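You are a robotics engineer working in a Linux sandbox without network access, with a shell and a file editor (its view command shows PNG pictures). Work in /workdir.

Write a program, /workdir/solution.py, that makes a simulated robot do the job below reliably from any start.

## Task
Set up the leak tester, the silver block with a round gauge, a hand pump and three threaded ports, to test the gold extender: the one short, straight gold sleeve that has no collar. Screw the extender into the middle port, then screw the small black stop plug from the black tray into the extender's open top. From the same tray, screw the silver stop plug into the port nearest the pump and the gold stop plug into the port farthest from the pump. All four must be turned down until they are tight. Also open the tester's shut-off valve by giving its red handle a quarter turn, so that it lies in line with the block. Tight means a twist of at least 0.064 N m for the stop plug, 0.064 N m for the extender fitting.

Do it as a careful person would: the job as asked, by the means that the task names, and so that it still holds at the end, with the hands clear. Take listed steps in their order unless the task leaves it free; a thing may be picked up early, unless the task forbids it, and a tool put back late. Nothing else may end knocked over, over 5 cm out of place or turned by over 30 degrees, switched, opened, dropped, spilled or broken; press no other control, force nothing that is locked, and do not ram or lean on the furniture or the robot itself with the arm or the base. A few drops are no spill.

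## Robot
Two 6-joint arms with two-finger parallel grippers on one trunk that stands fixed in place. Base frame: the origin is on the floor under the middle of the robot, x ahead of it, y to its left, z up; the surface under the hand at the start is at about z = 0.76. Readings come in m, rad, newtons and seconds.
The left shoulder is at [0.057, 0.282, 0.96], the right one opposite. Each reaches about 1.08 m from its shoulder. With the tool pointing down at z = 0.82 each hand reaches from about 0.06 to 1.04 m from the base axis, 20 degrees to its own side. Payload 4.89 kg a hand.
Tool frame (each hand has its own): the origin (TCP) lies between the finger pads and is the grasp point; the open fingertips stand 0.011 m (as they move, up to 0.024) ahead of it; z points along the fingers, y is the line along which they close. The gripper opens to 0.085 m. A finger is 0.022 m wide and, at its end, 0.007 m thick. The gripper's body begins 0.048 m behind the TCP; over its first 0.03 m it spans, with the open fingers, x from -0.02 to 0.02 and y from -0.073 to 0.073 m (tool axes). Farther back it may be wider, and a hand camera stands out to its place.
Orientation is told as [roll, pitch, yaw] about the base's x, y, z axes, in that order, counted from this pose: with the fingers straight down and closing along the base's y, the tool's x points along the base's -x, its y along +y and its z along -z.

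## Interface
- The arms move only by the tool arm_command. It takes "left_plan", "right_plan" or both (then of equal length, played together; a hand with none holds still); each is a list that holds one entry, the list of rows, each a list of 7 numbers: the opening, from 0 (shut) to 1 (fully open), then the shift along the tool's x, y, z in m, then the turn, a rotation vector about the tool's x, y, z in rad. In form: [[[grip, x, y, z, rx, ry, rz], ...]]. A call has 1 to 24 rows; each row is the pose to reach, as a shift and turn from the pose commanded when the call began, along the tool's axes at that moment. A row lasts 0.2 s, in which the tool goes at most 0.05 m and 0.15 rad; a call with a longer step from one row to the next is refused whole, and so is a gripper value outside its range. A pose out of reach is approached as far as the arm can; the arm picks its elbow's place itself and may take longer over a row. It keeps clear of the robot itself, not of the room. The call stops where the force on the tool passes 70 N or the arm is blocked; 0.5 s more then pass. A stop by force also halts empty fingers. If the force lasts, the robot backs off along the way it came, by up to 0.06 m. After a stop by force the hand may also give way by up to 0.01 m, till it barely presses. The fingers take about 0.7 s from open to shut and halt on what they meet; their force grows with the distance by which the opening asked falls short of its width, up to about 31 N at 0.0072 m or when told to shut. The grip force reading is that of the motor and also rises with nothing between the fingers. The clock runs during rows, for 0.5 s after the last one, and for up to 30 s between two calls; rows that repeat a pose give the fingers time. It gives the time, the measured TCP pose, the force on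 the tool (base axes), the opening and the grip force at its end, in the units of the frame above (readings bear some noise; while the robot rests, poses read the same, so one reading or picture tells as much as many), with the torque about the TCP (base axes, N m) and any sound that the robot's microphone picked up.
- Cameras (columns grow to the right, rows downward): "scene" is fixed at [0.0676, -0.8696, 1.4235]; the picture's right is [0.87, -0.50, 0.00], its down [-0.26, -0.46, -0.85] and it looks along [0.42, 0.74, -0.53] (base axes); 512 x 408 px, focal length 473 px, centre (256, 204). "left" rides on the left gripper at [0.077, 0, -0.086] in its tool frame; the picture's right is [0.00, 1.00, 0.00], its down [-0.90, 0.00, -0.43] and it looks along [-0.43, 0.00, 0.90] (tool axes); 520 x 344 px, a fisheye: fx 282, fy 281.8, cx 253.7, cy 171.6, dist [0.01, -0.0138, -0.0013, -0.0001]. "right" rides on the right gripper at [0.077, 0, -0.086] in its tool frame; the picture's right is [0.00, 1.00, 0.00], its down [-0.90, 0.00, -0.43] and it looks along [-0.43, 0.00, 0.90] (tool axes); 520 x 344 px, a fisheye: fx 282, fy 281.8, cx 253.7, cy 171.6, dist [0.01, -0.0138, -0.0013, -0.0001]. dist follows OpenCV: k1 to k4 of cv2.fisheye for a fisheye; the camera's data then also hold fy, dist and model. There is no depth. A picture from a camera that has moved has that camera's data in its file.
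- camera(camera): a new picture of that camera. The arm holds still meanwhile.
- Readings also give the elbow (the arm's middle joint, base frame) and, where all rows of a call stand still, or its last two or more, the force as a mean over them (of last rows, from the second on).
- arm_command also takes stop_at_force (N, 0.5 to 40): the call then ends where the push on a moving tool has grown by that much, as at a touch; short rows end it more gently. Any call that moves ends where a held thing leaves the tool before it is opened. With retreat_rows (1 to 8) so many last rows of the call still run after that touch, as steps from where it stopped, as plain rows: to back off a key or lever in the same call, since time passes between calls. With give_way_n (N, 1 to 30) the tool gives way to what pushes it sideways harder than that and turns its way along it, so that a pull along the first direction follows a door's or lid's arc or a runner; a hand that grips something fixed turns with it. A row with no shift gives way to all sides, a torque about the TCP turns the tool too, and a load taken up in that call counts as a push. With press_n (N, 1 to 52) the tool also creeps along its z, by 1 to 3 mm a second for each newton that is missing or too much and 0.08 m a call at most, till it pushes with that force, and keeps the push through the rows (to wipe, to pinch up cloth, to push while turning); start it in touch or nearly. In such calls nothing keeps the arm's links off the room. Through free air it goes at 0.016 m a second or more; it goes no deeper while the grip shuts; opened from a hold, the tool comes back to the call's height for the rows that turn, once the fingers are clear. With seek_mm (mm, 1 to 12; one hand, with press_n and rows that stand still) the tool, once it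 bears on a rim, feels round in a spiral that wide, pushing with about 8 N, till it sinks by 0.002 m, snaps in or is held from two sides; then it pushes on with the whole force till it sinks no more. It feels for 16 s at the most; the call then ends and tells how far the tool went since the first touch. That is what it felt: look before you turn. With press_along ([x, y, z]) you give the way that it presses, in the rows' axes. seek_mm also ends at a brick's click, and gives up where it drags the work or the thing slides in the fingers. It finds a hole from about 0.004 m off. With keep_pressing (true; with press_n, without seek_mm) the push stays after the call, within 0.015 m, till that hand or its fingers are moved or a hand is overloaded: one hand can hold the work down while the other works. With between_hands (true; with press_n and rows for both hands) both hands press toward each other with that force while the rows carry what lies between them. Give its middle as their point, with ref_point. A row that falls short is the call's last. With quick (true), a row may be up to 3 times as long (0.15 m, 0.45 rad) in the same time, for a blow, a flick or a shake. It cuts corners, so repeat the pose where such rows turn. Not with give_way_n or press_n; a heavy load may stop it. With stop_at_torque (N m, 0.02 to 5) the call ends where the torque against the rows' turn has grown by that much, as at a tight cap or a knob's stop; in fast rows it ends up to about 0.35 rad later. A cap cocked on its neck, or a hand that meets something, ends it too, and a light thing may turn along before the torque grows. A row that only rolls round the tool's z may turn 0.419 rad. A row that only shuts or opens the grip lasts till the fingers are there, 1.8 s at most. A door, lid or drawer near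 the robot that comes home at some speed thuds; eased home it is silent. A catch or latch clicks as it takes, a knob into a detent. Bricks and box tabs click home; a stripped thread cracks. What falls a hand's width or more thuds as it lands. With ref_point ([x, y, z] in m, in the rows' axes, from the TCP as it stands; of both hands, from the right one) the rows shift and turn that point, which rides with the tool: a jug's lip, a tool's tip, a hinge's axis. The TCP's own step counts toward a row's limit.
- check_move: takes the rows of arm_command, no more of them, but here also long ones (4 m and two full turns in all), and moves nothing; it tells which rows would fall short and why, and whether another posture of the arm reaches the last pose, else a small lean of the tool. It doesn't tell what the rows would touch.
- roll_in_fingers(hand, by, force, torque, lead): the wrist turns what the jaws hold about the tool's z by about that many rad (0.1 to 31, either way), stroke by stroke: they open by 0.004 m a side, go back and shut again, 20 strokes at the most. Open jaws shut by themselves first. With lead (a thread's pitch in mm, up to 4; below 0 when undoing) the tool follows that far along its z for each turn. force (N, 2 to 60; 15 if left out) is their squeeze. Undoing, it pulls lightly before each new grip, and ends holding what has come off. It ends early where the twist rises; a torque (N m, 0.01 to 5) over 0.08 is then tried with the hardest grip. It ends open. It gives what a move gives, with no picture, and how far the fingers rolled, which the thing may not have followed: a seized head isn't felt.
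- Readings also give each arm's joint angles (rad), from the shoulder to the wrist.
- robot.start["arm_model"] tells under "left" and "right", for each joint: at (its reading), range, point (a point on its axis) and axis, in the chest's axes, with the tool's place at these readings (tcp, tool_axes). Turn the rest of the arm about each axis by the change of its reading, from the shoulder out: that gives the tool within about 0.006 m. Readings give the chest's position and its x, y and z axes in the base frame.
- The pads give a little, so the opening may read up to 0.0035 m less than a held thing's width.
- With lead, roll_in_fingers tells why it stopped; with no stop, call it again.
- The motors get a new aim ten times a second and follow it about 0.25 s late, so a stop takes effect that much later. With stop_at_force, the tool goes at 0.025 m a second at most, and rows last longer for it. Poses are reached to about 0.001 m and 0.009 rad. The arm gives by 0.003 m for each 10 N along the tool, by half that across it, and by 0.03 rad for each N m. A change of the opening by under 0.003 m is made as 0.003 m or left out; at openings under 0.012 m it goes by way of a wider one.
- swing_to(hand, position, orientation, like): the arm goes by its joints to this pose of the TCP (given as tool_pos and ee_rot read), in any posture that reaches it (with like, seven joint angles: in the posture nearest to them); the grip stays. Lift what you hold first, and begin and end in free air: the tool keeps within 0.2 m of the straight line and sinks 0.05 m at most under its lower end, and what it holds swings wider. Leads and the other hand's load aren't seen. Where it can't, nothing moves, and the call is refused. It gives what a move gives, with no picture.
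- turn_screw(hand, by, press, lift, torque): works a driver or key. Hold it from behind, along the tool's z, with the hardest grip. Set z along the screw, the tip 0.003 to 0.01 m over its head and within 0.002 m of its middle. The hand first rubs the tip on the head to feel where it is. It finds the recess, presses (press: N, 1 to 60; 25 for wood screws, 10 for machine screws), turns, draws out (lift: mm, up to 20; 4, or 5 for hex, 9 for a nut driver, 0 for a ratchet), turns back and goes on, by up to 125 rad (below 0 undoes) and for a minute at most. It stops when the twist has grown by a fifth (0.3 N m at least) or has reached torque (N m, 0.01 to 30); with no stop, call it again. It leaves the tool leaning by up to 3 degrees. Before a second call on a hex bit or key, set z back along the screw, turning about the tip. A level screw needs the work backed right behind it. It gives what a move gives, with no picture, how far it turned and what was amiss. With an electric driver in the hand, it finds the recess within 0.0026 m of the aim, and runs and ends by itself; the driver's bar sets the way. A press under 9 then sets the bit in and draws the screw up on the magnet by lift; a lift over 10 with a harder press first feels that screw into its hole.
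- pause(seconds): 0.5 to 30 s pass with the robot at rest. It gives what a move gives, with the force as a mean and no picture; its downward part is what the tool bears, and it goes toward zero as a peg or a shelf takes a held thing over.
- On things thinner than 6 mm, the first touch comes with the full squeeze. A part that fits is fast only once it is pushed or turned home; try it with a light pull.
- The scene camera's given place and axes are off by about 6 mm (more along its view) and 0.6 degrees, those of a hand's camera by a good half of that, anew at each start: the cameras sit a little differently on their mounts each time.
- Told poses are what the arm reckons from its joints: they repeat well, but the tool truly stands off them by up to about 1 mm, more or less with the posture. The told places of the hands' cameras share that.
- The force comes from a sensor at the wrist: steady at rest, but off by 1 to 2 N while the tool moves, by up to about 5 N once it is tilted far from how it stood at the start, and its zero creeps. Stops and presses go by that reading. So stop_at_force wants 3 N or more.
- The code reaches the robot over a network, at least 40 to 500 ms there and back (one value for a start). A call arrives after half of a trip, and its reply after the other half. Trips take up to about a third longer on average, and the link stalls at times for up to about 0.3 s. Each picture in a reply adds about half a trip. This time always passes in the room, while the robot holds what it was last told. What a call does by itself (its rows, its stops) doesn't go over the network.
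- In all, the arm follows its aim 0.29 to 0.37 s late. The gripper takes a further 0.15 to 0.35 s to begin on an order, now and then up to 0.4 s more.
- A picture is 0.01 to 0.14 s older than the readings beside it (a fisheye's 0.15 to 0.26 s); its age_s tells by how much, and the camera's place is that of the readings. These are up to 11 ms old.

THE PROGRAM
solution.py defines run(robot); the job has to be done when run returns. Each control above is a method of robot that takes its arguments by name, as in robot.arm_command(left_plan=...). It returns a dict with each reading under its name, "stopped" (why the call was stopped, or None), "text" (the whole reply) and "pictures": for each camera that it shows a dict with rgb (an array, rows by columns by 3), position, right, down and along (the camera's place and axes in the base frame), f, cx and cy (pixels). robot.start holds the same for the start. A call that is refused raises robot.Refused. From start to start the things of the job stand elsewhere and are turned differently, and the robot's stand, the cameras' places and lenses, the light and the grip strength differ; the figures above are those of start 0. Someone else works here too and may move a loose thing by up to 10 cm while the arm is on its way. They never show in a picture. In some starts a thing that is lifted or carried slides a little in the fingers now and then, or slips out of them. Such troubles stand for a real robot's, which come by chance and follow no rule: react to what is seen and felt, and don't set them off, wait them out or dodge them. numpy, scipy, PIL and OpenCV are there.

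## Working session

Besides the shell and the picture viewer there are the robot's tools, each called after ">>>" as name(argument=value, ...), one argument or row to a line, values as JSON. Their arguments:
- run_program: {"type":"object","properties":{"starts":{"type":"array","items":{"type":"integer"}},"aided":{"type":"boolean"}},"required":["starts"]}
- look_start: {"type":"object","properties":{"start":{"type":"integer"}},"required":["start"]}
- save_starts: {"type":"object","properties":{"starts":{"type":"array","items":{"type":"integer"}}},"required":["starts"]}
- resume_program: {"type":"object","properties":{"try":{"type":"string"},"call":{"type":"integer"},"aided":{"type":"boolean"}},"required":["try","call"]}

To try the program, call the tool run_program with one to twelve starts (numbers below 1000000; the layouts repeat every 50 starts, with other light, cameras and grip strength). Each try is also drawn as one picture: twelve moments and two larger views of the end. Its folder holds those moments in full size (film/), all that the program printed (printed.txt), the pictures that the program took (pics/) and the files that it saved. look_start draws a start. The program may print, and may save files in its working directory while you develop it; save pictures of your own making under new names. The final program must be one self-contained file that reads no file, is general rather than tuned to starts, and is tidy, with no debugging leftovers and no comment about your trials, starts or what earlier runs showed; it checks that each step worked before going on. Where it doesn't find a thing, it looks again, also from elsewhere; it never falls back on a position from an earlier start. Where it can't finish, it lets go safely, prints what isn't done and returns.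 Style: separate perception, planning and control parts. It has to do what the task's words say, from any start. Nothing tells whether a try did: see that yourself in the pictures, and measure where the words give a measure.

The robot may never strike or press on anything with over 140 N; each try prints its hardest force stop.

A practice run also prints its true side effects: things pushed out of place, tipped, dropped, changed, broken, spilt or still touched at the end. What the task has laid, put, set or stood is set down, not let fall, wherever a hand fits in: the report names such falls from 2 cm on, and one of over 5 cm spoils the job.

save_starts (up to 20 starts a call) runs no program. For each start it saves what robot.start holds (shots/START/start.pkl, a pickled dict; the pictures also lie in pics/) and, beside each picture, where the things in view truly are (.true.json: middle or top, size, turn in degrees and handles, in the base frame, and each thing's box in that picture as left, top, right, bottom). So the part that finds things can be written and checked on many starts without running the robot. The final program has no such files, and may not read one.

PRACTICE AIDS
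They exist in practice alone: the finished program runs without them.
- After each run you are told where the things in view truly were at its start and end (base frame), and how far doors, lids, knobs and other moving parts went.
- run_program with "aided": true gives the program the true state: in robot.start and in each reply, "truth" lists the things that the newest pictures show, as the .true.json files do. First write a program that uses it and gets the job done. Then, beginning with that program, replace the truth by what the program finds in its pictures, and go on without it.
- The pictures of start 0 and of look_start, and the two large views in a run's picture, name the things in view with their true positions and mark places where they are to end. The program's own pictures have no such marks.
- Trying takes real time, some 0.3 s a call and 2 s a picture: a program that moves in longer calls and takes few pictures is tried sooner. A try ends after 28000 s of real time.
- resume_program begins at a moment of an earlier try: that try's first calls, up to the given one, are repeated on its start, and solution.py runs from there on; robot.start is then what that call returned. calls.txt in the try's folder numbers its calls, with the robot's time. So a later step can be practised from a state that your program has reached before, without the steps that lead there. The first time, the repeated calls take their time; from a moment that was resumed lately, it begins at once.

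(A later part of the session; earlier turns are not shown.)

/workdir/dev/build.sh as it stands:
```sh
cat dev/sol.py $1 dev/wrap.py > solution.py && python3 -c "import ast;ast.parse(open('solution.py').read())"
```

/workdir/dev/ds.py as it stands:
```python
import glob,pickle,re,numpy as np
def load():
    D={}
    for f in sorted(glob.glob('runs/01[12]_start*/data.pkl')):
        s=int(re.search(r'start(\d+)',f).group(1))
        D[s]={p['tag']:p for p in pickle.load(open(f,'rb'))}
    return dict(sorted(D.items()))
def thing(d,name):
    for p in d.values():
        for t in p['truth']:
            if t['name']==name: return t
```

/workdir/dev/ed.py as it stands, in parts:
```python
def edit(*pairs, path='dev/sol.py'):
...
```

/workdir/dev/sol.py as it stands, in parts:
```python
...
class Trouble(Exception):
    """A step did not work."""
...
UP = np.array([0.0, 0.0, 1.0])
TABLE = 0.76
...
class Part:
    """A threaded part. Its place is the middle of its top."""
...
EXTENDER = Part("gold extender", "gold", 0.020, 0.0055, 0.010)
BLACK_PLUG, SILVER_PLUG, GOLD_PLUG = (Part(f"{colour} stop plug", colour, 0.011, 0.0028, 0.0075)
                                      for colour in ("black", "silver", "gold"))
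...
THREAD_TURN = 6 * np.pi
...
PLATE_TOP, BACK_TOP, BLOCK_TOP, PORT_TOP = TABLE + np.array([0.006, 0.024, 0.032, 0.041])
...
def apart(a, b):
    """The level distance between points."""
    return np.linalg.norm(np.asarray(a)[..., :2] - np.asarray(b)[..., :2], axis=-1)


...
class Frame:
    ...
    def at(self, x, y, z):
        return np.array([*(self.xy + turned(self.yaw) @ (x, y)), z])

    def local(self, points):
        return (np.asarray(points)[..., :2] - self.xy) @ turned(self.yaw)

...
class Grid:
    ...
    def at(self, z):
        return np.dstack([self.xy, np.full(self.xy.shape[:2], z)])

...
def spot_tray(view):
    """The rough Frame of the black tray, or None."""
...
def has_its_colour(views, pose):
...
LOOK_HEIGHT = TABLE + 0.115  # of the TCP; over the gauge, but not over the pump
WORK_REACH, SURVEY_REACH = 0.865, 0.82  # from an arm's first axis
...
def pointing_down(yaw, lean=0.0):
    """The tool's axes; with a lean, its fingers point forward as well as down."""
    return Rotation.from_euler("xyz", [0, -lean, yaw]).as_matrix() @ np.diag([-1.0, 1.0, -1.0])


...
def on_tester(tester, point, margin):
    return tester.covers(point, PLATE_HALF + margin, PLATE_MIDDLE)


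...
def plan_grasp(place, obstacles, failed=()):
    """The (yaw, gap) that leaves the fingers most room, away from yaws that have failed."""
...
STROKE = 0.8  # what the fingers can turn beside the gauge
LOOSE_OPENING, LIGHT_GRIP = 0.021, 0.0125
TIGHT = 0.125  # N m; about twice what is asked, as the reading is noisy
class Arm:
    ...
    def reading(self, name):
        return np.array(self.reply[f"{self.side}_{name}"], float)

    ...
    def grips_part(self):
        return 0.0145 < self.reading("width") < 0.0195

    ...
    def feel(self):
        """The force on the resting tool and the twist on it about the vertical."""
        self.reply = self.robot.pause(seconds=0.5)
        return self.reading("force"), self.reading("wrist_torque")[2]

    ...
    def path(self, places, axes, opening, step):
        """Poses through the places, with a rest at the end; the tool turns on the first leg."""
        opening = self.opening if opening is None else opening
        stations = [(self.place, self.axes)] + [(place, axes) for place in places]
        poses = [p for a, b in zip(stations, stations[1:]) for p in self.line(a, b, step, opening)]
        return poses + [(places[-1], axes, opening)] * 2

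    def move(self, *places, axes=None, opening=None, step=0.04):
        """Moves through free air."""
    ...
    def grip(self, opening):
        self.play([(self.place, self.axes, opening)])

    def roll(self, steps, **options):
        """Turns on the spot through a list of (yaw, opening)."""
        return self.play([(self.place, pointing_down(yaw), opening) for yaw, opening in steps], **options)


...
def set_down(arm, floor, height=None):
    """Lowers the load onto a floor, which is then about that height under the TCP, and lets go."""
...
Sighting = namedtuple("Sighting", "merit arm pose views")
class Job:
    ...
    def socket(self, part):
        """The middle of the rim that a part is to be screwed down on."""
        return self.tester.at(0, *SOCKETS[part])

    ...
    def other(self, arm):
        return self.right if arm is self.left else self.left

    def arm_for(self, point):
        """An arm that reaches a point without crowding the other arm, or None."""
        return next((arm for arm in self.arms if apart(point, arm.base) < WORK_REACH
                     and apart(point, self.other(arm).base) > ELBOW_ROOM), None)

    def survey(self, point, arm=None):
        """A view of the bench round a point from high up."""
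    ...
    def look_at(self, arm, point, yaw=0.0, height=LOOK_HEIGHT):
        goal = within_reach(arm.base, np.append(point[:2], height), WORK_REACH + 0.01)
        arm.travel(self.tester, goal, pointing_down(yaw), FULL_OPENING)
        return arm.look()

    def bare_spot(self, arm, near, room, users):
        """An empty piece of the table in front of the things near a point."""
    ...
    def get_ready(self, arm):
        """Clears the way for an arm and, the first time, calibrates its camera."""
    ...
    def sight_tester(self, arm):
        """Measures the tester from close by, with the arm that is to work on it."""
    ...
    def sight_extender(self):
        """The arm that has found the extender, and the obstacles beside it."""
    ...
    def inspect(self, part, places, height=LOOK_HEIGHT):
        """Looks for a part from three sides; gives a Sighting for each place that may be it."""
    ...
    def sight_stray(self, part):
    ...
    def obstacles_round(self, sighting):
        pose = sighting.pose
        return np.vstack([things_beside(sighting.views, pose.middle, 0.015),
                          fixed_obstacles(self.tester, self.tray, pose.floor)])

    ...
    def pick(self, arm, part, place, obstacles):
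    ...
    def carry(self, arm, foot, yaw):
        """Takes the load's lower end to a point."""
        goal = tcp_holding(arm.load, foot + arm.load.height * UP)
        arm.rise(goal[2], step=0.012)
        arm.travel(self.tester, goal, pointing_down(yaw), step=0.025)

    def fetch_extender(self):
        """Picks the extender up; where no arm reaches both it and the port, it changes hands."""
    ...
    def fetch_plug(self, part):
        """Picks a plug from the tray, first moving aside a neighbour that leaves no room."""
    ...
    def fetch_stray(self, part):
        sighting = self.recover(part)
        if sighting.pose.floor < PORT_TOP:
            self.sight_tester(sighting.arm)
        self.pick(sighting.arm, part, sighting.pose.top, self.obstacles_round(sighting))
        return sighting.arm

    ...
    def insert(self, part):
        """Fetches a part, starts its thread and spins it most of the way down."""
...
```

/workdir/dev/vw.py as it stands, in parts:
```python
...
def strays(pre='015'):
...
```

```bash
cd /workdir && sed -n 900,1481p dev/sol.py
```

```text
        self.nudge(np.append(self.place[:2], z + 0.0028))
        return self.grips_part() and self.reading("tool_pos")[2] < z + 0.001

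    def probe(self, *places, step=0.004, force=TOUCH):
        """Moves slowly; tells whether the tool met something on the way."""
        stopped = self.play(self.path(places, self.axes, None, step), stop_at_force=force)
        self.check_load()
        return stopped

    def ease_off(self):
        self.nudge(np.append(self.place[:2], self.reading("tool_pos")[2] + 0.0005))

    def touch_down(self, place):
        """Goes down until the tool or its load just touches, which is expected at about a place."""
        if self.probe(place + 0.003 * UP) or self.probe(place - 0.003 * UP, step=0.0007):
            self.ease_off()

    def rise(self, z, step=0.04):
        if z > self.place[2] + 0.001:
            self.move(np.append(self.place[:2], z), step=step)

    def travel(self, tester, goal, axes, opening=None, step=0.04):
        """Goes up, round the tester and down to a goal."""
        if goal[2] > max(self.place[2], LOOK_HEIGHT) + 0.01:
            clear = np.append(self.place[:2], max(self.place[2], LOOK_HEIGHT))
            self.move(clear, within_reach(self.base, np.append(clear[:2], goal[2]), SURVEY_REACH))
        self.rise(goal[2])
        way = route(tester, self.place, goal)
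        if self.place[2] > SURVEY_HEIGHT - 0.02:
            way = [within_reach(self.base, place, SURVEY_REACH) for place in way]
        self.move(*way, goal, axes=axes, opening=opening, step=step)

    def grip(self, opening):
        self.play([(self.place, self.axes, opening)])

    def roll(self, steps, **options):
        """Turns on the spot through a list of (yaw, opening)."""
        return self.play([(self.place, pointing_down(yaw), opening) for yaw, opening in steps], **options)


def tcp_holding(part, top):
    """Where the TCP is when it holds a part whose top is at that place."""
    return top + (FINGERTIP - part.hold) * UP


def grasp(arm, part, place):
    """Takes a standing part from right above it."""
    above = arm.place[2]
    arm.move(np.append(place[:2], above))
    goal = tcp_holding(part, place)
    if arm.probe(goal, step=0.003) and arm.place[2] > goal[2] + 0.0015:
        arm.rise(above, step=0.01)
        raise Trouble(f"the fingers met something beside the {part.name}")
    arm.grip(0.0)
    if not arm.grips_part():
        arm.grip(PICK_OPENING)
        arm.rise(above, step=0.01)
        raise Trouble(f"the fingers missed the {part.name}")
    arm.load = part


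def set_down(arm, floor, height=None):
    """Lowers the load onto a floor, which is then about that height under the TCP, and lets go."""
    height = height or FINGERTIP + arm.load.height - arm.load.hold
    arm.touch_down(np.append(arm.place[:2], floor + height))
    arm.load = None
    arm.grip(max(PICK_OPENING, arm.reading("width") + 0.006))
    arm.rise(arm.place[2] + 0.025, step=0.008)


def pinch(arm, part):
    """Shuts the fingers on a part that lies between them in any way."""
    opening = arm.opening
    arm.grip(0.0)
    if not arm.grips_something():
        arm.grip(opening)
        raise Trouble(f"the fingers missed the {part.name}")
    arm.load = part


def tip_up(arm, pose, yaw):
    """Takes a fallen part with the hand leaning forward and sets it down leaning back.

    That stands a part up whose thread points forward, and lays an upturned one on its side.
    """
    lean, turn = 0.35, min(pose.tilt - 0.14, 1.45)
    before, after = pointing_down(yaw, lean), pointing_down(yaw, lean - turn)
    behind = 0.013 if pose.head[2] > pose.floor + 0.006 else 0.005
    corner = Frame(pose.head[:2], yaw).at(-behind, 0, pose.floor)
    low = corner - before @ (FINGER_HALF_WIDTH, 0, FINGERTIP)
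    arm.travel(None, low + 0.03 * UP, before, PICK_OPENING + 0.002)
    arm.touch_down(low)
    pinch(arm, pose.part)
    low = replace(pose, tilt=pose.tilt - turn).head - after @ before.T @ (pose.head - arm.place)
    low[2] = max(low[2], pose.floor - after[2] @ (-FINGER_HALF_WIDTH, 0, FINGERTIP))
    arm.rise(arm.place[2] + 0.012, step=0.006)
    arm.move(low + 0.014 * UP, axes=after)
    arm.touch_down(low)
    arm.load = None
    arm.grip(PICK_OPENING)
    arm.rise(arm.place[2] + 0.04, step=0.008)
    arm.move(arm.place, axes=pointing_down(yaw))


def start_thread(arm, socket, yaw):
    """Sets the load on a socket and turns it in by a stroke; tells whether it then holds a pull."""
    touching = tcp_holding(arm.load, socket + arm.load.height * UP)
    arm.move(touching + 0.004 * UP, axes=pointing_down(yaw + STROKE / 2))
    free, _ = arm.feel()
    if arm.probe(touching - 0.005 * UP, step=0.0007):
        turn = [yaw + STROKE / 2] * 2 + list(yaw + np.linspace(STROKE / 2, -STROKE / 2, 9))
        arm.roll([(angle, 0.0) for angle in turn], press_n=TOUCH)
        if arm.is_held_down():
            aside = np.clip(GIVE_ACROSS * (arm.reading("force") - free)[:2], -0.002, 0.002)
            arm.nudge(np.append(arm.place[:2] + aside, arm.reading("tool_pos")[2]))
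            return True
    arm.rise(arm.place[2] + 0.004)
    return False


def run_down(arm, yaw):
    """Spins a started part most of the way to its seat, with a light grip."""
    first, last = yaw + STROKE / 2, yaw - STROKE / 2
    stroke = ([(angle, LIGHT_GRIP) for angle in (first, yaw, last)]
              + [(angle, LOOSE_OPENING) for angle in (last, yaw, first)])
    if arm.roll(stroke * int(THREAD_TURN / STROKE - 2)):
        raise Trouble(f"the {arm.side} arm was stopped: {arm.reply['stopped']}")


def tighten(arm, yaw):
    """Turns on in small steps with a firm grip; tells whether the twist has reached TIGHT."""
    for _ in range(int(THREAD_TURN / STROKE)):
        _, free = arm.feel()
        arm.grip(0.0)
        angle, twist = yaw + STROKE / 2, 0.0
        while arm.grips_part() and twist < TIGHT and angle > yaw - STROKE / 2 + 0.01:
            step = 0.2 if twist < 0.035 else 0.1 if twist < 0.08 else 0.05
            arm.roll([(angle - step / 2, 0.0), (angle - step, 0.0)])
            angle -= step
            twist = arm.reading("wrist_torque")[2] - free
            if twist >= TIGHT:
                twist = arm.feel()[1] - free
        held = arm.grips_part()
        arm.grip(LOOSE_OPENING)
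        if twist >= TIGHT or not held:
            return held
        arm.move(arm.place, axes=pointing_down(yaw + STROKE / 2))
    return False


def push_valve(arm, tester, overshoot):
    """Swings the handle round with the shut fingertips, leaning so as to keep off the pump."""
    axes = pointing_down(tester.yaw, lean=0.6)
    edge = axes @ (-FINGER_HALF_WIDTH, 0, FINGERTIP)
    start, *sweep = [point - edge for point in valve_sweep(tester, overshoot)]
    back = tester.at(-1, 0, 0) - tester.at(0, 0, 0)
    arm.travel(tester, start + 0.06 * back + 0.05 * UP, pointing_down(tester.yaw), opening=0.0)
    arm.move(start + 0.03 * UP, axes=axes)
    if not arm.probe(start, sweep[0]):
        arm.probe(*sweep[1:], step=0.003, force=20.0)
    arm.move(arm.place + 0.012 * back + 0.006 * UP, step=0.005)
    arm.move(arm.place + 0.03 * back + 0.06 * UP)


# ======================================================================================
# The job
# ======================================================================================

ATTEMPTS = 6
SOCKETS = {EXTENDER: (MIDDLE_PORT, PORT_TOP), BLACK_PLUG: (MIDDLE_PORT, EXTENDER_TOP),
           SILVER_PLUG: (PUMP_PORT, PORT_TOP), GOLD_PLUG: (FAR_PORT, PORT_TOP)}

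Sighting = namedtuple("Sighting", "merit arm pose views")


class Job:
    def __init__(self, robot):
        self.arms = self.left, self.right = Arm(robot, "left"), Arm(robot, "right")
        self.tester = None
        self.tray = None
        self.open_ports = list(PORTS)
        self.extender = None  # where it was last seen
        self.failed_yaws = []
        self.surveys = []  # every (arm, view) from high up
        self.strays = {}  # by Part: where it left the fingers, and the surveys from before
        self.handled = []  # places that have changed for a known reason
        self.started = {}  # by Part: the arm that has started its thread, and its place there

    def socket(self, part):
        """The middle of the rim that a part is to be screwed down on."""
        return self.tester.at(0, *SOCKETS[part])

    # --- Getting about ----------------------------------------------------------------

    def park(self, arm):
        rest = np.array([arm.base[0] + 0.34, 1.35 * arm.base[1], SURVEY_HEIGHT + 0.05])
        if np.linalg.norm(arm.place - rest) > 0.01:
            arm.travel(self.tester, rest, pointing_down(0))

    def other(self, arm):
        return self.right if arm is self.left else self.left

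    def arm_for(self, point):
        """An arm that reaches a point without crowding the other arm, or None."""
        return next((arm for arm in self.arms if apart(point, arm.base) < WORK_REACH
                     and apart(point, self.other(arm).base) > ELBOW_ROOM), None)

    def survey(self, point, arm=None):
        """A view of the bench round a point from high up."""
        arm = arm or min(self.arms, key=lambda arm: apart(point, arm.base))
        self.park(self.other(arm))
        goal = within_reach(arm.base, np.append(point[:2], SURVEY_HEIGHT), SURVEY_REACH)
        arm.travel(self.tester, goal, pointing_down(0), FULL_OPENING)
        self.surveys.append((arm, arm.look()))
        return self.surveys[-1][1]

    def look_at(self, arm, point, yaw=0.0, height=LOOK_HEIGHT):
        goal = within_reach(arm.base, np.append(point[:2], height), WORK_REACH + 0.01)
        arm.travel(self.tester, goal, pointing_down(yaw), FULL_OPENING)
        return arm.look()

    def bare_spot(self, arm, near, room, users):
        """An empty piece of the table in front of the things near a point."""
        along = self.tester.local(near)[1]
        for shift in (0.0, -0.15, 0.15):
            wish = self.tester.at(-0.16, along + shift, TABLE)
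            spot = choose_spot(*bare_room(self.survey(wish, arm)), room, wish, [a.base for a in users])
            if spot is not None:
                return spot
        raise Trouble("there is no free room on the table")

    def get_ready(self, arm):
        """Clears the way for an arm and, the first time, calibrates its camera."""
        self.park(self.other(arm))
        for height in (TABLE + 0.08, TABLE + 0.06):
            if arm.mount is None:
                spot = self.bare_spot(arm, (self.tester.xy[0], 0.7 * arm.base[1]), 0.1, [arm])
                stations = ((0, 0, 0.07), (-0.05, 0, 0), (0, -1.5, 0), (0.05, 0, 0), (0, 1.5, 0))
                views = [self.look_at(arm, spot + (0, aside, 0), yaw, height + higher)
                         for aside, yaw, higher in stations]
                arm.mount = fit_mount(views, spot)
        if arm.mount is None:
            raise Trouble(f"the {arm.side} camera could not be calibrated")

    # --- Finding the things -----------------------------------------------------------

    def search_tester(self):
        for point in [(x, y) for y in (0.2, 0.42, -0.1, -0.4) for x in (0.47, 0.68)]:
            rough = spot_tester(self.survey(np.array(point)))
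            if rough:
                view = self.survey(rough.at(0, 0.03, 0) - (0.02, 0, 0))
                rough = spot_tester(view)
                tester = rough and measure_tester(view, rough, self.open_ports or PORTS, 0.018)
                if tester and shows_pump(view, tester):
                    self.tester = tester
                    return
        raise Trouble("the leak tester was not found")

    def sight_tester(self, arm):
        """Measures the tester from close by, with the arm that is to work on it."""
        for back in (0.01, 0.03):
            view = self.look_at(arm, self.tester.at(-back, 0, 0), self.tester.yaw)
            tester = measure_tester(view, self.tester, self.open_ports, 0.015)
            if tester:
                self.tester = tester
                return
        self.search_tester()
        raise Trouble("the ports were not where they had been seen")

    def sight_plugs(self, arm, part):
        """The plugs in the tray, the given one among them."""
        stations = [self.tester.at(x, y, 0) for y in (-0.05, -0.3, 0.2) for x in (-0.15, -0.27, 0.0)]
        for station in [None] * bool(self.tray) + stations:
            rough = self.tray if station is None else spot_tray(self.survey(station, arm))
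            for yaw in (0.0, 0.7, -0.7):
                if rough is None or on_tester(self.tester, rough.xy, 0.02):
                    break
                view = self.look_at(arm, rough.xy, yaw, LOOK_HEIGHT - 0.02)
                rough = spot_tray(view)
                if rough and apart(rough.xy, view.tcp) < 0.03:
                    tray = measure_tray(view, rough)
                    plugs = find_plugs(view, tray)
                    if part in plugs:
                        self.tray = tray
                        return plugs
        raise Trouble(f"the {part.name} was not found")

    def extender_leads(self):
        """Places where the extender may stand, the likeliest first; it looks round as needed."""
        if self.extender is not None:
            yield self.extender
        tried = []
        rounds = (((0.02, -0.32), (0.02, -0.56), (0.12, -0.42)),
                  ((-0.13, -0.56), (-0.13, -0.32), (0.12, -0.24), (0.12, -0.62), (0.02, -0.72)),
                  ((-0.16, -0.05), (-0.16, 0.3)))
        spots = []
        for stations, least in zip(rounds, (12, 6, 6)):
            for x, y in stations:
                spots += gold_spots(self.survey(self.tester.at(x, y, 0)))
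            for score, xy in sorted(spots, key=lambda spot: -spot[0]):
                known = on_tester(self.tester, xy, 0.06) or self.tray and self.tray.covers(xy, TRAY_HALF)
                if (score > least and not known and in_work_area(self.tester, xy)
                        and all(apart(xy, other) > 0.03 for other in tried)):
                    tried.append(xy)
                    yield np.append(xy, TABLE + EXTENDER.height)

    def sight_extender(self):
        """The arm that has found the extender, and the obstacles beside it."""
        for lead in self.extender_leads():
            arm = self.arm_for(lead)
            if arm is None:
                continue
            self.get_ready(arm)
            views, places = [], []
            for yaw in (0.0, 0.9, -0.9):
                views.append(self.look_at(arm, lead, yaw))
                place = find_extender(views[-1], lead, 0.11)
                if place is not None and any(apart(place, other) < 0.002 for other in places):
                    self.extender = place
                    return arm, things_beside(views, place - 0.005 * UP)
                if place is not None:
                    places.append(place)
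                    lead = place
                elif yaw and not places:
                    break
        self.extender = None
        raise Trouble("the gold extender was not found")

    # --- Getting back a part that has gone astray -------------------------------------

    def note_stray(self, part, place):
        self.strays[part] = (place, list(self.surveys))

    def stray_leads(self, part):
        """For each fresh survey, the resting places of every spot that has changed since."""
        place, surveys = self.strays[part]
        stations = []
        for arm, before in sorted(surveys, key=lambda survey: apart(survey[1].tcp, place)):
            if apart(before.tcp, place) < 0.4 and all(apart(before.tcp, s) > 0.08 for s in stations):
                stations.append(before.tcp)
                after = self.survey(before.tcp, arm)
                before.remount(after.mount)
                yield [resting_places(self.tester, self.tray, self.socket(part), after, pixel)
                       for pixel in changed_spots(before, after)[:7]]

    def inspect(self, part, places, height=LOOK_HEIGHT):
        """Looks for a part from three sides; gives a Sighting for each place that may be it."""
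        arm = self.arm_for(places[0])
        if arm is None:
            return []
        self.get_ready(arm)
        x, y = self.tester.local(places[0])
        station = self.tester.at(min(x, -0.055) if on_tester(self.tester, places[0], 0.02) else x, y, 0)
        views = [self.look_at(arm, station, yaw, height) for yaw in np.sign(arm.base[1]) * np.array([1, 0, -1])]
        return [Sighting(score - 0.15 * sum(apart(pose.xy, p) < 0.012 for p in self.handled), arm, pose, views)
                for score, pose in (find_pose(views, part, place, 0.012) for place in places)
                if score > 0.33 and has_its_colour(views, pose)]

    def sight_stray(self, part):
        sightings, tried = [], []
        for leads in self.stray_leads(part):
            for places in filter(None, leads):
                if all(apart(places[0], other) > 0.008 for other in tried):
                    tried.append(places[0])
                    sightings += self.inspect(part, places)
                if any(sighting.merit > 0.6 for sighting in sightings):
                    break
            if any(sighting.merit > 0.46 for sighting in sightings):
                break
        if not sightings:
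            raise Trouble(f"the {part.name} was not found again")
        return max(sightings, key=lambda sighting: sighting.merit)

    def obstacles_round(self, sighting):
        pose = sighting.pose
        return np.vstack([things_beside(sighting.views, pose.middle, 0.015),
                          fixed_obstacles(self.tester, self.tray, pose.floor)])

    def lay_out(self, sighting, spot, heading):
        """Takes a stray part as it lies and lays it on a bare spot, turned toward a heading."""
        _, arm, pose, _ = sighting
        point, yaw, opening = plan_stray_grasp(self.tester, pose, self.obstacles_round(sighting),
                                               self.failed_yaws)
        arm.travel(self.tester, np.append(point[:2], LOOK_HEIGHT), pointing_down(yaw), opening)
        self.failed_yaws.append(yaw)
        self.handled.append(pose.xy)
        if arm.probe(point + (FINGERTIP + 0.002) * UP):
            arm.ease_off()
        pinch(arm, pose.part)
        self.failed_yaws.clear()
        height = arm.place[2] - pose.floor
        if pose.on_its_side:
            yaw = np.clip(np.angle(np.exp(1j * (yaw + heading - pose.heading))), -1.7, 1.7)
        over = np.append(spot[:2], max(TABLE + 0.03, pose.floor + 0.015) + height)
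        arm.rise(over[2], step=0.012)
        arm.travel(self.tester, over, arm.axes, step=0.025)
        arm.move(over, spot + (height + 0.008) * UP, axes=pointing_down(yaw), step=0.012)
        set_down(arm, TABLE, height)

    def recover(self, part):
        """Finds a stray part and stands it up within reach of its socket; gives its Sighting."""
        fitter, spot = self.arm_for(self.socket(part)), None
        sighting = self.sight_stray(part)
        for _ in range(ATTEMPTS):
            _, arm, pose, _ = sighting
            if pose.tilt == 0 and apart(self.socket(part), arm.base) < WORK_REACH:
                return sighting
            outward = np.sign(arm.base[1]) * np.pi / 2  # the hand has room to lean to its own side
            yaw = np.angle(-np.exp(1j * pose.heading)) if pose.on_its_side else outward
            if spot is not None and apart(pose.xy, spot) < 0.03 and pose.tilt and abs(yaw - outward) < 0.4:
                self.note_stray(part, pose.middle)
                tip_up(arm, pose, yaw)
                place = np.append(pose.xy, TABLE)
            else:
                near = pose.xy if arm is fitter else (pose.xy + self.tester.xy) / 2
                place = spot = self.bare_spot(arm, near, 0.08, [arm, fitter]) if spot is None else spot
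                self.note_stray(part, spot)
                self.lay_out(sighting, spot, -outward)
            there = [s for s in self.inspect(part, [place], TABLE + 0.065) if s.merit > 0.25]
            sighting = there[0] if there else self.sight_stray(part)
        raise Trouble(f"the {part.name} would not stand up")

    # --- Fetching the parts -----------------------------------------------------------

    def pick(self, arm, part, place, obstacles):
        yaw, _ = plan_grasp(place, obstacles, self.failed_yaws)
        arm.travel(self.tester, place + (FINGERTIP + 0.015) * UP, pointing_down(yaw), PICK_OPENING)
        place = pinpoint(arm.look(), part, place)
        if place is None:
            raise Trouble(f"the {part.name} was no longer where it had been seen")
        self.failed_yaws.append(yaw)
        self.handled.append(place)
        grasp(arm, part, place)
        self.failed_yaws.clear()

    def carry(self, arm, foot, yaw):
        """Takes the load's lower end to a point."""
        goal = tcp_holding(arm.load, foot + arm.load.height * UP)
        arm.rise(goal[2], step=0.012)
        arm.travel(self.tester, goal, pointing_down(yaw), step=0.025)

    def fetch_extender(self):
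        """Picks the extender up; where no arm reaches both it and the port, it changes hands."""
        port = self.socket(EXTENDER)
        if self.tray is None:
            self.tray = spot_tray(self.survey(self.tester.at(-0.15, -0.05, 0)))
        arm, obstacles = self.sight_extender()
        if apart(port, arm.base) > WORK_REACH:
            spot = self.bare_spot(arm, (self.extender + port) / 2, 0.06, self.arms)
            self.pick(arm, EXTENDER, self.extender, obstacles)
            self.carry(arm, spot + 0.04 * UP, 0.0)
            set_down(arm, TABLE)
            self.extender = spot + EXTENDER.height * UP
            arm, obstacles = self.sight_extender()
        self.sight_tester(arm)
        self.pick(arm, EXTENDER, self.extender, obstacles)
        return arm

    def fetch_plug(self, part):
        """Picks a plug from the tray, first moving aside a neighbour that leaves no room."""
        arm = self.arm_for(self.tester.at(0, 0, 0))
        self.get_ready(arm)
        self.sight_tester(arm)
        plugs = self.sight_plugs(arm, part)
        _, gap = plan_grasp(plugs[part], tray_obstacles(self.tray, plugs, part))
        near = [other for other in plugs if other is not part and apart(plugs[other], plugs[part]) < 0.035]
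        if gap < 0.002 and near:
            other = min(near, key=lambda other: apart(plugs[other], plugs[part]))
            self.shift_plug(arm, other, plugs)
            plugs = self.sight_plugs(arm, part)
        self.pick(arm, part, plugs[part], tray_obstacles(self.tray, plugs, part))
        return arm

    def shift_plug(self, arm, part, plugs):
        obstacles = tray_obstacles(self.tray, plugs, part)
        goal = free_place_in_tray(self.tray, plugs, part)
        self.pick(arm, part, plugs[part], obstacles)
        self.carry(arm, np.append(goal[:2], TRAY_RIM + 0.004), plan_grasp(goal, obstacles)[0])
        set_down(arm, TRAY_FLOOR)

    def fetch_stray(self, part):
        sighting = self.recover(part)
        if sighting.pose.floor < PORT_TOP:
            self.sight_tester(sighting.arm)
        self.pick(sighting.arm, part, sighting.pose.top, self.obstacles_round(sighting))
        return sighting.arm

    # --- The steps --------------------------------------------------------------------

    def insert(self, part):
        """Fetches a part, starts its thread and spins it most of the way down."""
        if part in self.strays:
            arm = self.fetch_stray(part)
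        else:
            arm = self.fetch_extender() if part is EXTENDER else self.fetch_plug(part)
        socket, yaw = self.socket(part), self.tester.yaw
        if apart(arm.place, socket) > 0.004 or not arm.is_held_down():
            self.carry(arm, socket + 0.008 * UP, yaw + STROKE / 2)
            if not any(start_thread(arm, aim, yaw) for aim in [socket, *circle(socket, 0.002, 6)]):
                raise Trouble(f"the thread of the {part.name} did not catch")
        arm.load = None
        arm.grip(LOOSE_OPENING)
        place = np.append(arm.place[:2], socket[2] + 0.0018 + FINGERTIP)
        self.started[part] = (arm, place)
        self.handled.append(socket)
        self.open_ports = [port for port in self.open_ports if port != SOCKETS[part][0]]
        arm.move(place, axes=pointing_down(yaw + STROKE / 2))
        run_down(arm, yaw)

    def fit(self, part):
        """Screws a part into its socket until it is tight."""
        if part not in self.started:
            self.insert(part)
        arm, place = self.started[part]
        arm.travel(self.tester, place, pointing_down(self.tester.yaw + STROKE / 2), LOOSE_OPENING, step=0.006)
        tight = tighten(arm, self.tester.yaw)
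        arm.grip(PICK_OPENING + 0.002)
        arm.rise(LOOK_HEIGHT, step=0.012)
        if not tight:
            del self.started[part]
            self.note_stray(part, place)
            raise Trouble(f"the {part.name} did not come tight")

    def open_valve(self):
        arm = self.arm_for(self.tester.at(*VALVE))
        self.get_ready(arm)
        for overshoot in (0.003, 0.004, 0.005, None):
            view = self.look_at(arm, self.tester.at(-0.04, 0.06, 0), self.tester.yaw, LOOK_HEIGHT + 0.05)
            angle = handle_angle(view, self.tester)
            if angle is not None and angle < np.radians(7):
                return
            if angle is None or overshoot is None:
                raise Trouble("the valve's handle is not seen in line with the block")
            push_valve(arm, self.tester, overshoot)

    def let_go(self):
        """Sets down what a hand still holds, in front of the tester, and lifts the hands."""
        for arm in self.arms:
            if arm.load:
                self.note_stray(arm.load, arm.place)
            if arm.load and arm.is_held_down():
                arm.load = None
                arm.grip(PICK_OPENING)
            if arm.load:
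                if on_tester(self.tester, arm.place, 0.02):
                    arm.rise(arm.place[2] + 0.005)
                    arm.move(self.tester.at(LANE, self.tester.local(arm.place)[1], arm.place[2]))
                set_down(arm, TABLE)
            arm.rise(LOOK_HEIGHT)

    def attempt(self, step):
        """Does a step, afresh after each trouble; gives the last trouble if it never works."""
        for _ in range(ATTEMPTS):
            try:
                self.let_go()
                step()
                return None
            except (Trouble, self.left.robot.Refused) as trouble:
                print(f"Trouble: {trouble}.")
                if isinstance(trouble, Slip):
                    self.note_stray(trouble.part, trouble.place)
                last = trouble
        return last

    def run(self):
        steps = [
            ("find the leak tester", self.search_tester),
            ("screw the extender into the middle port", lambda: self.fit(EXTENDER)),
            ("screw the black plug into the extender", lambda: self.fit(BLACK_PLUG)),
            ("screw the silver plug in near the pump", lambda: self.fit(SILVER_PLUG)),
            ("screw the gold plug in far from the pump", lambda: self.fit(GOLD_PLUG)),
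            ("open the shut-off valve", self.open_valve),
        ]
        while steps and self.attempt(steps[0][1]) is None:
            print(f"Done: {steps.pop(0)[0]}.")
        for name, _ in steps:
            print(f"Not done: {name}.")
        self.attempt(lambda: [self.park(arm) for arm in self.arms])


def run(robot):
    Job(robot).run()
```

```bash
cd /workdir && cp dev/sol.py dev/sol_021.py && cat dev/ed.py && cat dev/wrap.py && cat dev/x_slip.py && cat dev/t_sol.py | head -80
```

```text
def edit(*pairs, path='dev/sol.py'):
    s=open(path).read()
    for a,b in zip(pairs[::2],pairs[1::2]):
        if isinstance(a,tuple):
            assert s.count(a[0])==1,(s.count(a[0]),a[0]); i=s.index(a[0]); j=s.index(a[1],i+1); s=s[:i]+b+s[j:]
        else:
            assert s.count(a)==1,(s.count(a),a); s=s.replace(a,b)
    open(path,'w').write(s)


# ---------------- development wrapper (not part of the program) ----------------
import pickle as _pk, sys as _sys, time as _time, traceback as _tb
_LOG, _META, _TRUTH = [], [], {}
def _stack():
    f, names = _sys._getframe(2), []
    while f:
        n = f.f_code.co_name
        if n not in ('play', '<lambda>', 'attempt', 'run', '_run', '<module>', 'call', '<listcomp>', 'inner') and f.f_globals is globals(): names.append(n)
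        f = f.f_back
    return '<'.join(names[:3])
class _Spy:
    def __init__(s, robot): s._r, s.start, s.Refused, s.n = robot, robot.start, robot.Refused, 0; s.side = 'left'
    def __getattr__(s, name):
        def call(**kw):
            r = getattr(s._r, name)(**kw); s.n += 1
            for k in ('left', 'right'):
                if k + '_plan' in kw or kw.get('camera') == k: s.side = k
            k = s.side
            line = '%d %s %s' % (s.n, k[0].upper(), _stack())
            if k + '_tool_pos' in r:
                line += ' t%.1f p%s r%s F%s Tz%s w%s f%s' % (r['time'], r[k + '_tool_pos'], r[k + '_ee_rot'], r[k + '_force'], r[k + '_wrist_torque'][2], r[k + '_width'], r[k + '_finger_force'])
            extra = [l for l in r['text'].split('\n') if l and not l.startswith(('left_', 'right_', 'time', 'chest', 'truth')) and 'joints allow' not in l]
            if name != 'camera': line += ' ' + ' | '.join(extra)[:200]
            now = {}
            for t in r.get('truth') or []:
                if t['name'] in ('extender fitting', 'stop plug', 'shut-off valve', 'plug tray'):
                    key = (t['name'][:4], *t['centre'], t.get('yaw', t.get('now')), t.get('tilt'))
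                    if key not in _TRUTH: _TRUTH[key] = 1; line += ' T%s' % (key,)
            _LOG.append(line.replace(', ', ','))
            return r
        return call
_init = View.__init__
def _spy_init(self, picture, tcp, tool, opening, mount):
    _init(self, picture, tcp, tool, opening, mount)
    p = dict(picture); p['png'] = cv2.imencode('.png', np.asarray(p.pop('rgb'), np.uint8))[1]
    _META.append(dict(p, tcp=np.array(tcp), R=tool, width=opening, mount=mount, tag=_stack(), call=_spy.n))
    _LOG.append('   picture %d' % (len(_META) - 1))
View.__init__ = _spy_init
def _short(x):
    if isinstance(x, np.ndarray): return np.round(x, 4).tolist() if x.size < 8 else 'array%s' % (x.shape,)
    if isinstance(x, Frame): return ('Frame', _short(x.xy), round(float(x.yaw), 3))
    if isinstance(x, Part): return x.name
    if isinstance(x, dict): return {_short(k): _short(v) for k, v in x.items()}
    if isinstance(x, (list, tuple)): return [_short(v) for v in x[:5]]
    if isinstance(x, (float, np.floating)): return round(float(x), 4)
    if hasattr(x, '__dataclass_fields__'): return _short(vars(x))
    return x
def _watch(name):
    f = globals()[name]
    def inner(*a, **k):
        t = _time.process_time(); r = f(*a, **k)
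        _LOG.append('   %s -> %s (%.1fs)' % (name, _short(r), _time.process_time() - t)); return r
    globals()[name] = inner
for _n in 'fit_mount spot_tester measure_tester shows_pump spot_tray measure_tray gold_spots find_extender find_plugs pinpoint plan_grasp choose_spot handle_angle start_thread tighten find_pose has_its_colour plan_stray_grasp resting_places'.split():
    if _n in globals(): _watch(_n)
_print = print
def print(*a):
    _LOG.append('## ' + ' '.join(map(str, a))); _print('[%d]' % _spy.n, *a)
_run = run
def run(robot):
    global _spy
    _spy = _Spy(robot)
    try: _run(_spy)
    except Exception: _print(_tb.format_exc())
    finally:
        open('log.txt', 'w').write('\n'.join(_LOG) + '\n'); _pk.dump(_META, open('views.pkl', 'wb'))


# ---- test rig: lets each part fall once, somewhere on its way, as a slip would ----
_carry, _dropped, _rng = Job.carry, set(), []
def _bad_carry(self, arm, foot, yaw):
    st = arm.robot.start
    if not _rng: _rng.append(np.random.default_rng(int(abs(st['left_tool_pos'][0]) * 1e4 + st['pictures']['left']['rgb'].sum() % 1000)))
    rng, part = _rng[0], arm.load
    if part in _dropped or (foot[2] < TRAY_RIM + .01 and rng.random() < .7): return _carry(self, arm, foot, yaw)
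    _dropped.add(part)
    goal = tcp_holding(part, foot + part.height * UP)
    arm.rise(goal[2], step=0.012)
    poses = arm.path(route(self.tester, arm.place, goal), pointing_down(yaw), None, 0.02)
    arm.play(poses[:rng.integers(1, len(poses) - 1)])
    tip = arm.place + arm.axes[:, 2] * FINGERTIP + 0.004 * UP
    axes = arm.axes @ Rotation.from_rotvec([0, rng.uniform(.3, .6), 0]).as_matrix()
    arm.play(arm.path([tip - axes[:, 2] * FINGERTIP], axes, None, .02))
    arm.grip(0.03); arm.load = None; arm.move(arm.place + .02 * UP, axes=pointing_down(0)); arm.grip(0.0); arm.load = part
    arm.check_load()
Job.carry = _bad_carry
import sys,time; sys.path.insert(0,'dev')
from ds import *; from sol import *; import sol
D=load(); M=pickle.load(open('dev/mounts.pkl','rb'))
V=lambda p,m=np.zeros(6): View(p,p['tcp'],p['R'],p['width'],m)
ms=sol.match_stencils; last=[0]
def spy(*a):
    r=ms(*a); last[0]=r[0]; return r
sol.match_stencils=spy
f=lambda r,c:'%.1f '%last[0]+('-' if r is None else '%s %.0f'%(np.round((r.xy-c[:2])*1e3).astype(int),np.degrees(r.yaw)))
for s,d in D.items():
    P=d['Rs0']['P']; Y=np.array(thing(d,'plug tray')['centre']); E=np.array(thing(d,'extender fitting')['centre'])+[0,0,.01]
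    print(s,'tester',*[f'| {tag} '+f(spot_tester(V(d[tag])),P) for tag in ('Ls0','Ls1','Rs0','Lt0') if tag in d])
    v=V(d['Lt0']); t=measure_tester(v,spot_tester(v),PORTS,.018)
    v=V(d['Lc0'],M[s,'L']); tr=measure_tray(v,spot_tray(v)); pl=find_plugs(v,tr)
    print('   ',f(t,P),shows_pump(V(d['Lt0']),t),np.degrees(handle_angle(V(d['Lt0'],M[s,'L']),Frame(P[:2],0))).round(),{k.name[:4]:np.round(plan_grasp(p,tray_obstacles(tr,pl,k)),4).tolist() for k,p in pl.items()},
       tr.local(free_place_in_tray(tr,pl,SILVER_PLUG)).round(3),
       [find_extender(V(d[t],M[s,'R']),np.append(d[t]['tcp'][:2],.78),.11) is not None for t in ('Rc0','Rd0','Rd1')],np.round(plan_grasp(E,things_beside([V(d[t],M[s,'R']) for t in ('Rc0','Rc1')],E)),4))
```

```bash
cd /workdir && cat > /tmp/e1.py <<'EOF'
import sys; sys.path.insert(0,'dev')
from ed import edit
edit(
'''class Slip(Trouble):''',
'''class Missing(Trouble):
    """A search for a part has ended without finding it."""


class Slip(Trouble):''',
'''def find_plugs(view, tray):
    """The places of the stop plugs that stand in the tray, by Part."""''',
'''def find_plugs(view, tray, gone):
    """The places of the stop plugs that stand in the tray, by Part; some are known to be gone."""''',
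'''    divide = np.mean(tints) if len(bright) == 2 else 0.19
    for place, tint in zip(bright, tints):
        plugs[GOLD_PLUG if tint > divide else SILVER_PLUG] = place
''',
'''    for place, tint in zip(bright, tints):
        if len(bright) == 2:
            plugs[GOLD_PLUG if tint == max(tints) else SILVER_PLUG] = place
        elif tint > (0.1 if SILVER_PLUG in gone else 0.22):
            plugs[GOLD_PLUG] = place
        elif tint < 0.17:
            plugs[SILVER_PLUG] = place
''',
'''find_plugs(view, tray)
                    if part''','''find_plugs(view, tray, self.started)
                    if part''',
'''raise Trouble(f"the {part.name} was not found")''','''raise Missing(f"the {part.name} was not found")''',
'''raise Trouble("the gold extender was not found")''','''raise Missing("the gold extender was not found")''',
'''raise Trouble(f"the {part.name} was not found again")''','''raise Missing(f"the {part.name} was not found")''',
('''    def inspect(self''','''    def sight_stray'''),
'''    def inspect(self, part, places, height=LOOK_HEIGHT, slack=0.012):
        """Looks for a part from three sides; gives a Sighting for each place that may be it."""
        arm = self.arm_for(places[0])
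        if arm is None:
            return []
        self.get_ready(arm)
        x, y = self.tester.local(places[0])
        if on_tester(self.tester, places[0], 0.02):
            x = min(x, -0.055)
        views = [self.look_at(arm, self.tester.at(x, y, 0), yaw, height)
                 for yaw in np.sign(arm.base[1]) * np.array([1, 0, -1])]
        sightings = []
        for score, pose in (find_pose(views, part, place, slack) for place in places):
            if score > 0.33 and has_its_colour(views, pose):
                doubts = min(2, sum(apart(pose.xy, place) < 0.012 for place in self.handled))
                sightings.append(Sighting(score - 0.15 * doubts, arm, pose, views))
        return sightings

''',
'''            there = [s for s in self.inspect(part, [place], TABLE + 0.065) if s.merit > 0.25]
            sighting = there[0] if there else self.sight_stray(part)
''','''            there = self.inspect(part, [place], TABLE + 0.065, slack=0.025)
            sighting = there[0] if there and there[0].merit > 0.25 else self.sight_stray(part)
''',
'''            if pose.tilt == 0 and apart(self.socket(part), arm.base) < WORK_REACH:
                return sighting
''','''            if (pose.tilt == 0 and apart(self.socket(part), arm.base) < WORK_REACH
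                    and (spot is not None or self.stands_free(sighting))):
                return sighting
''',
'''    def lay_out(self''','''    def stands_free(self, sighting):
        """Whether a standing part is on its socket or has room for the fingers on both sides."""
        _, gap = plan_grasp(sighting.pose.top, self.obstacles_round(sighting))
        return sighting.pose.floor >= PORT_TOP or gap > 0.0015 and not self.failed_yaws

    def lay_out(self''',
'''        if part in self.strays:
            arm = self.fetch_stray(part)
        else:
            arm = self.fetch_extender() if part is EXTENDER else self.fetch_plug(part)
        socket''','''        arm = self.fetch(part)
        socket''',
'''    # --- The steps ----''','''    def fetch(self, part):
        """Picks a part up and gives the arm that holds it; where one search fails, tries the other."""
        ways = [self.fetch_extender if part is EXTENDER else self.fetch_plug, self.fetch_stray]
        if part in self.strays:
            ways.reverse()
        try:
            return ways[0](part)
        except Missing:
            return ways[1](part)

    # --- The steps ----''',
('''    def fetch_extender(self)''','''    def fetch_plug'''),
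'''    def fetch_extender(self, part):
        """Picks the extender up; where no arm reaches both it and the port, it changes hands."""
        port = self.socket(part)
        if self.tray is None:
            self.tray = spot_tray(self.survey(self.tester.at(-0.15, -0.05, 0)))
        arm, obstacles = self.sight_extender()
        if apart(port, arm.base) > WORK_REACH:
            spot = self.bare_spot(arm, (self.extender + port) / 2, 0.06, self.arms)
            self.pick(arm, part, self.extender, obstacles)
            self.carry(arm, spot + 0.04 * UP, 0.0)
            set_down(arm, TABLE)
            self.extender = self.last_seen[part] = spot + part.height * UP
            arm, obstacles = self.sight_extender()
        self.sight_tester(arm)
        self.pick(arm, part, self.extender, obstacles)
        return arm

''',
'''        place, surveys = self.strays[part]
''','''        place, surveys = self.strays.get(part) or (
            self.last_seen.get(part, self.socket(part)), list(self.surveys))
''',
'''        self.handled = []  #''','''        self.last_seen = {}  # by Part: where a hand last went to pick it up or set it down
        self.handled = []  #''',
'''        yaw, _ = plan_grasp(place, obstacles, self.failed_yaws)
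        arm.travel''','''        self.last_seen[part] = place
        yaw, _ = plan_grasp(place, obstacles, self.failed_yaws)
        arm.travel''',
('''def tighten(arm, yaw):''','''def push_valve'''),
'''def firm_stroke(arm, yaw):
    """Turns in small steps with a firm grip, up to a stroke or to TIGHT; gives the twist reached."""
    _, free = arm.feel()
    arm.grip(0.0)
    angle, twist = yaw + STROKE / 2, 0.0
    while arm.grips_part() and twist < TIGHT and angle > yaw - STROKE / 2 + 0.01:
        step = 0.2 if twist < 0.035 else 0.1 if twist < 0.08 else 0.05
        arm.roll([(angle - step / 2, 0.0), (angle - step, 0.0)])
        angle -= step
        twist = arm.reading("wrist_torque")[2] - free
        if twist >= SNUG:
            twist = arm.feel()[1] - free
    return twist


def tighten(arm, yaw):
    """Turns a started part until it is tight; tells whether that worked."""
    earlier = 0.0
    for _ in range(int(THREAD_TURN / STROKE)):
        twist = firm_stroke(arm, yaw)
        held = arm.grips_part()
        arm.grip(LOOSE_OPENING)
        if not held or twist >= TIGHT or min(twist, earlier) >= SNUG:
            return held
        earlier = twist
        arm.move(arm.place, axes=pointing_down(yaw + STROKE / 2))
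    return False


''',
'''TIGHT = 0.125  # N m; about twice what is asked, as the reading is noisy
''','''TIGHT = 0.125  # N m; about twice what is asked, as the reading is noisy
SNUG = 0.1  # N m; enough where two strokes in a row end with it, as when the fingers slip
''',
)
EOF
python3 /tmp/e1.py && sh dev/build.sh && python3 -c "import ast;ast.parse(open('solution.py').read())" && python3 -m pyflakes dev/sol.py; awk 'length>105' dev/sol.py | wc -l
```

```text
7
python3.13: No module named pyflakes
```

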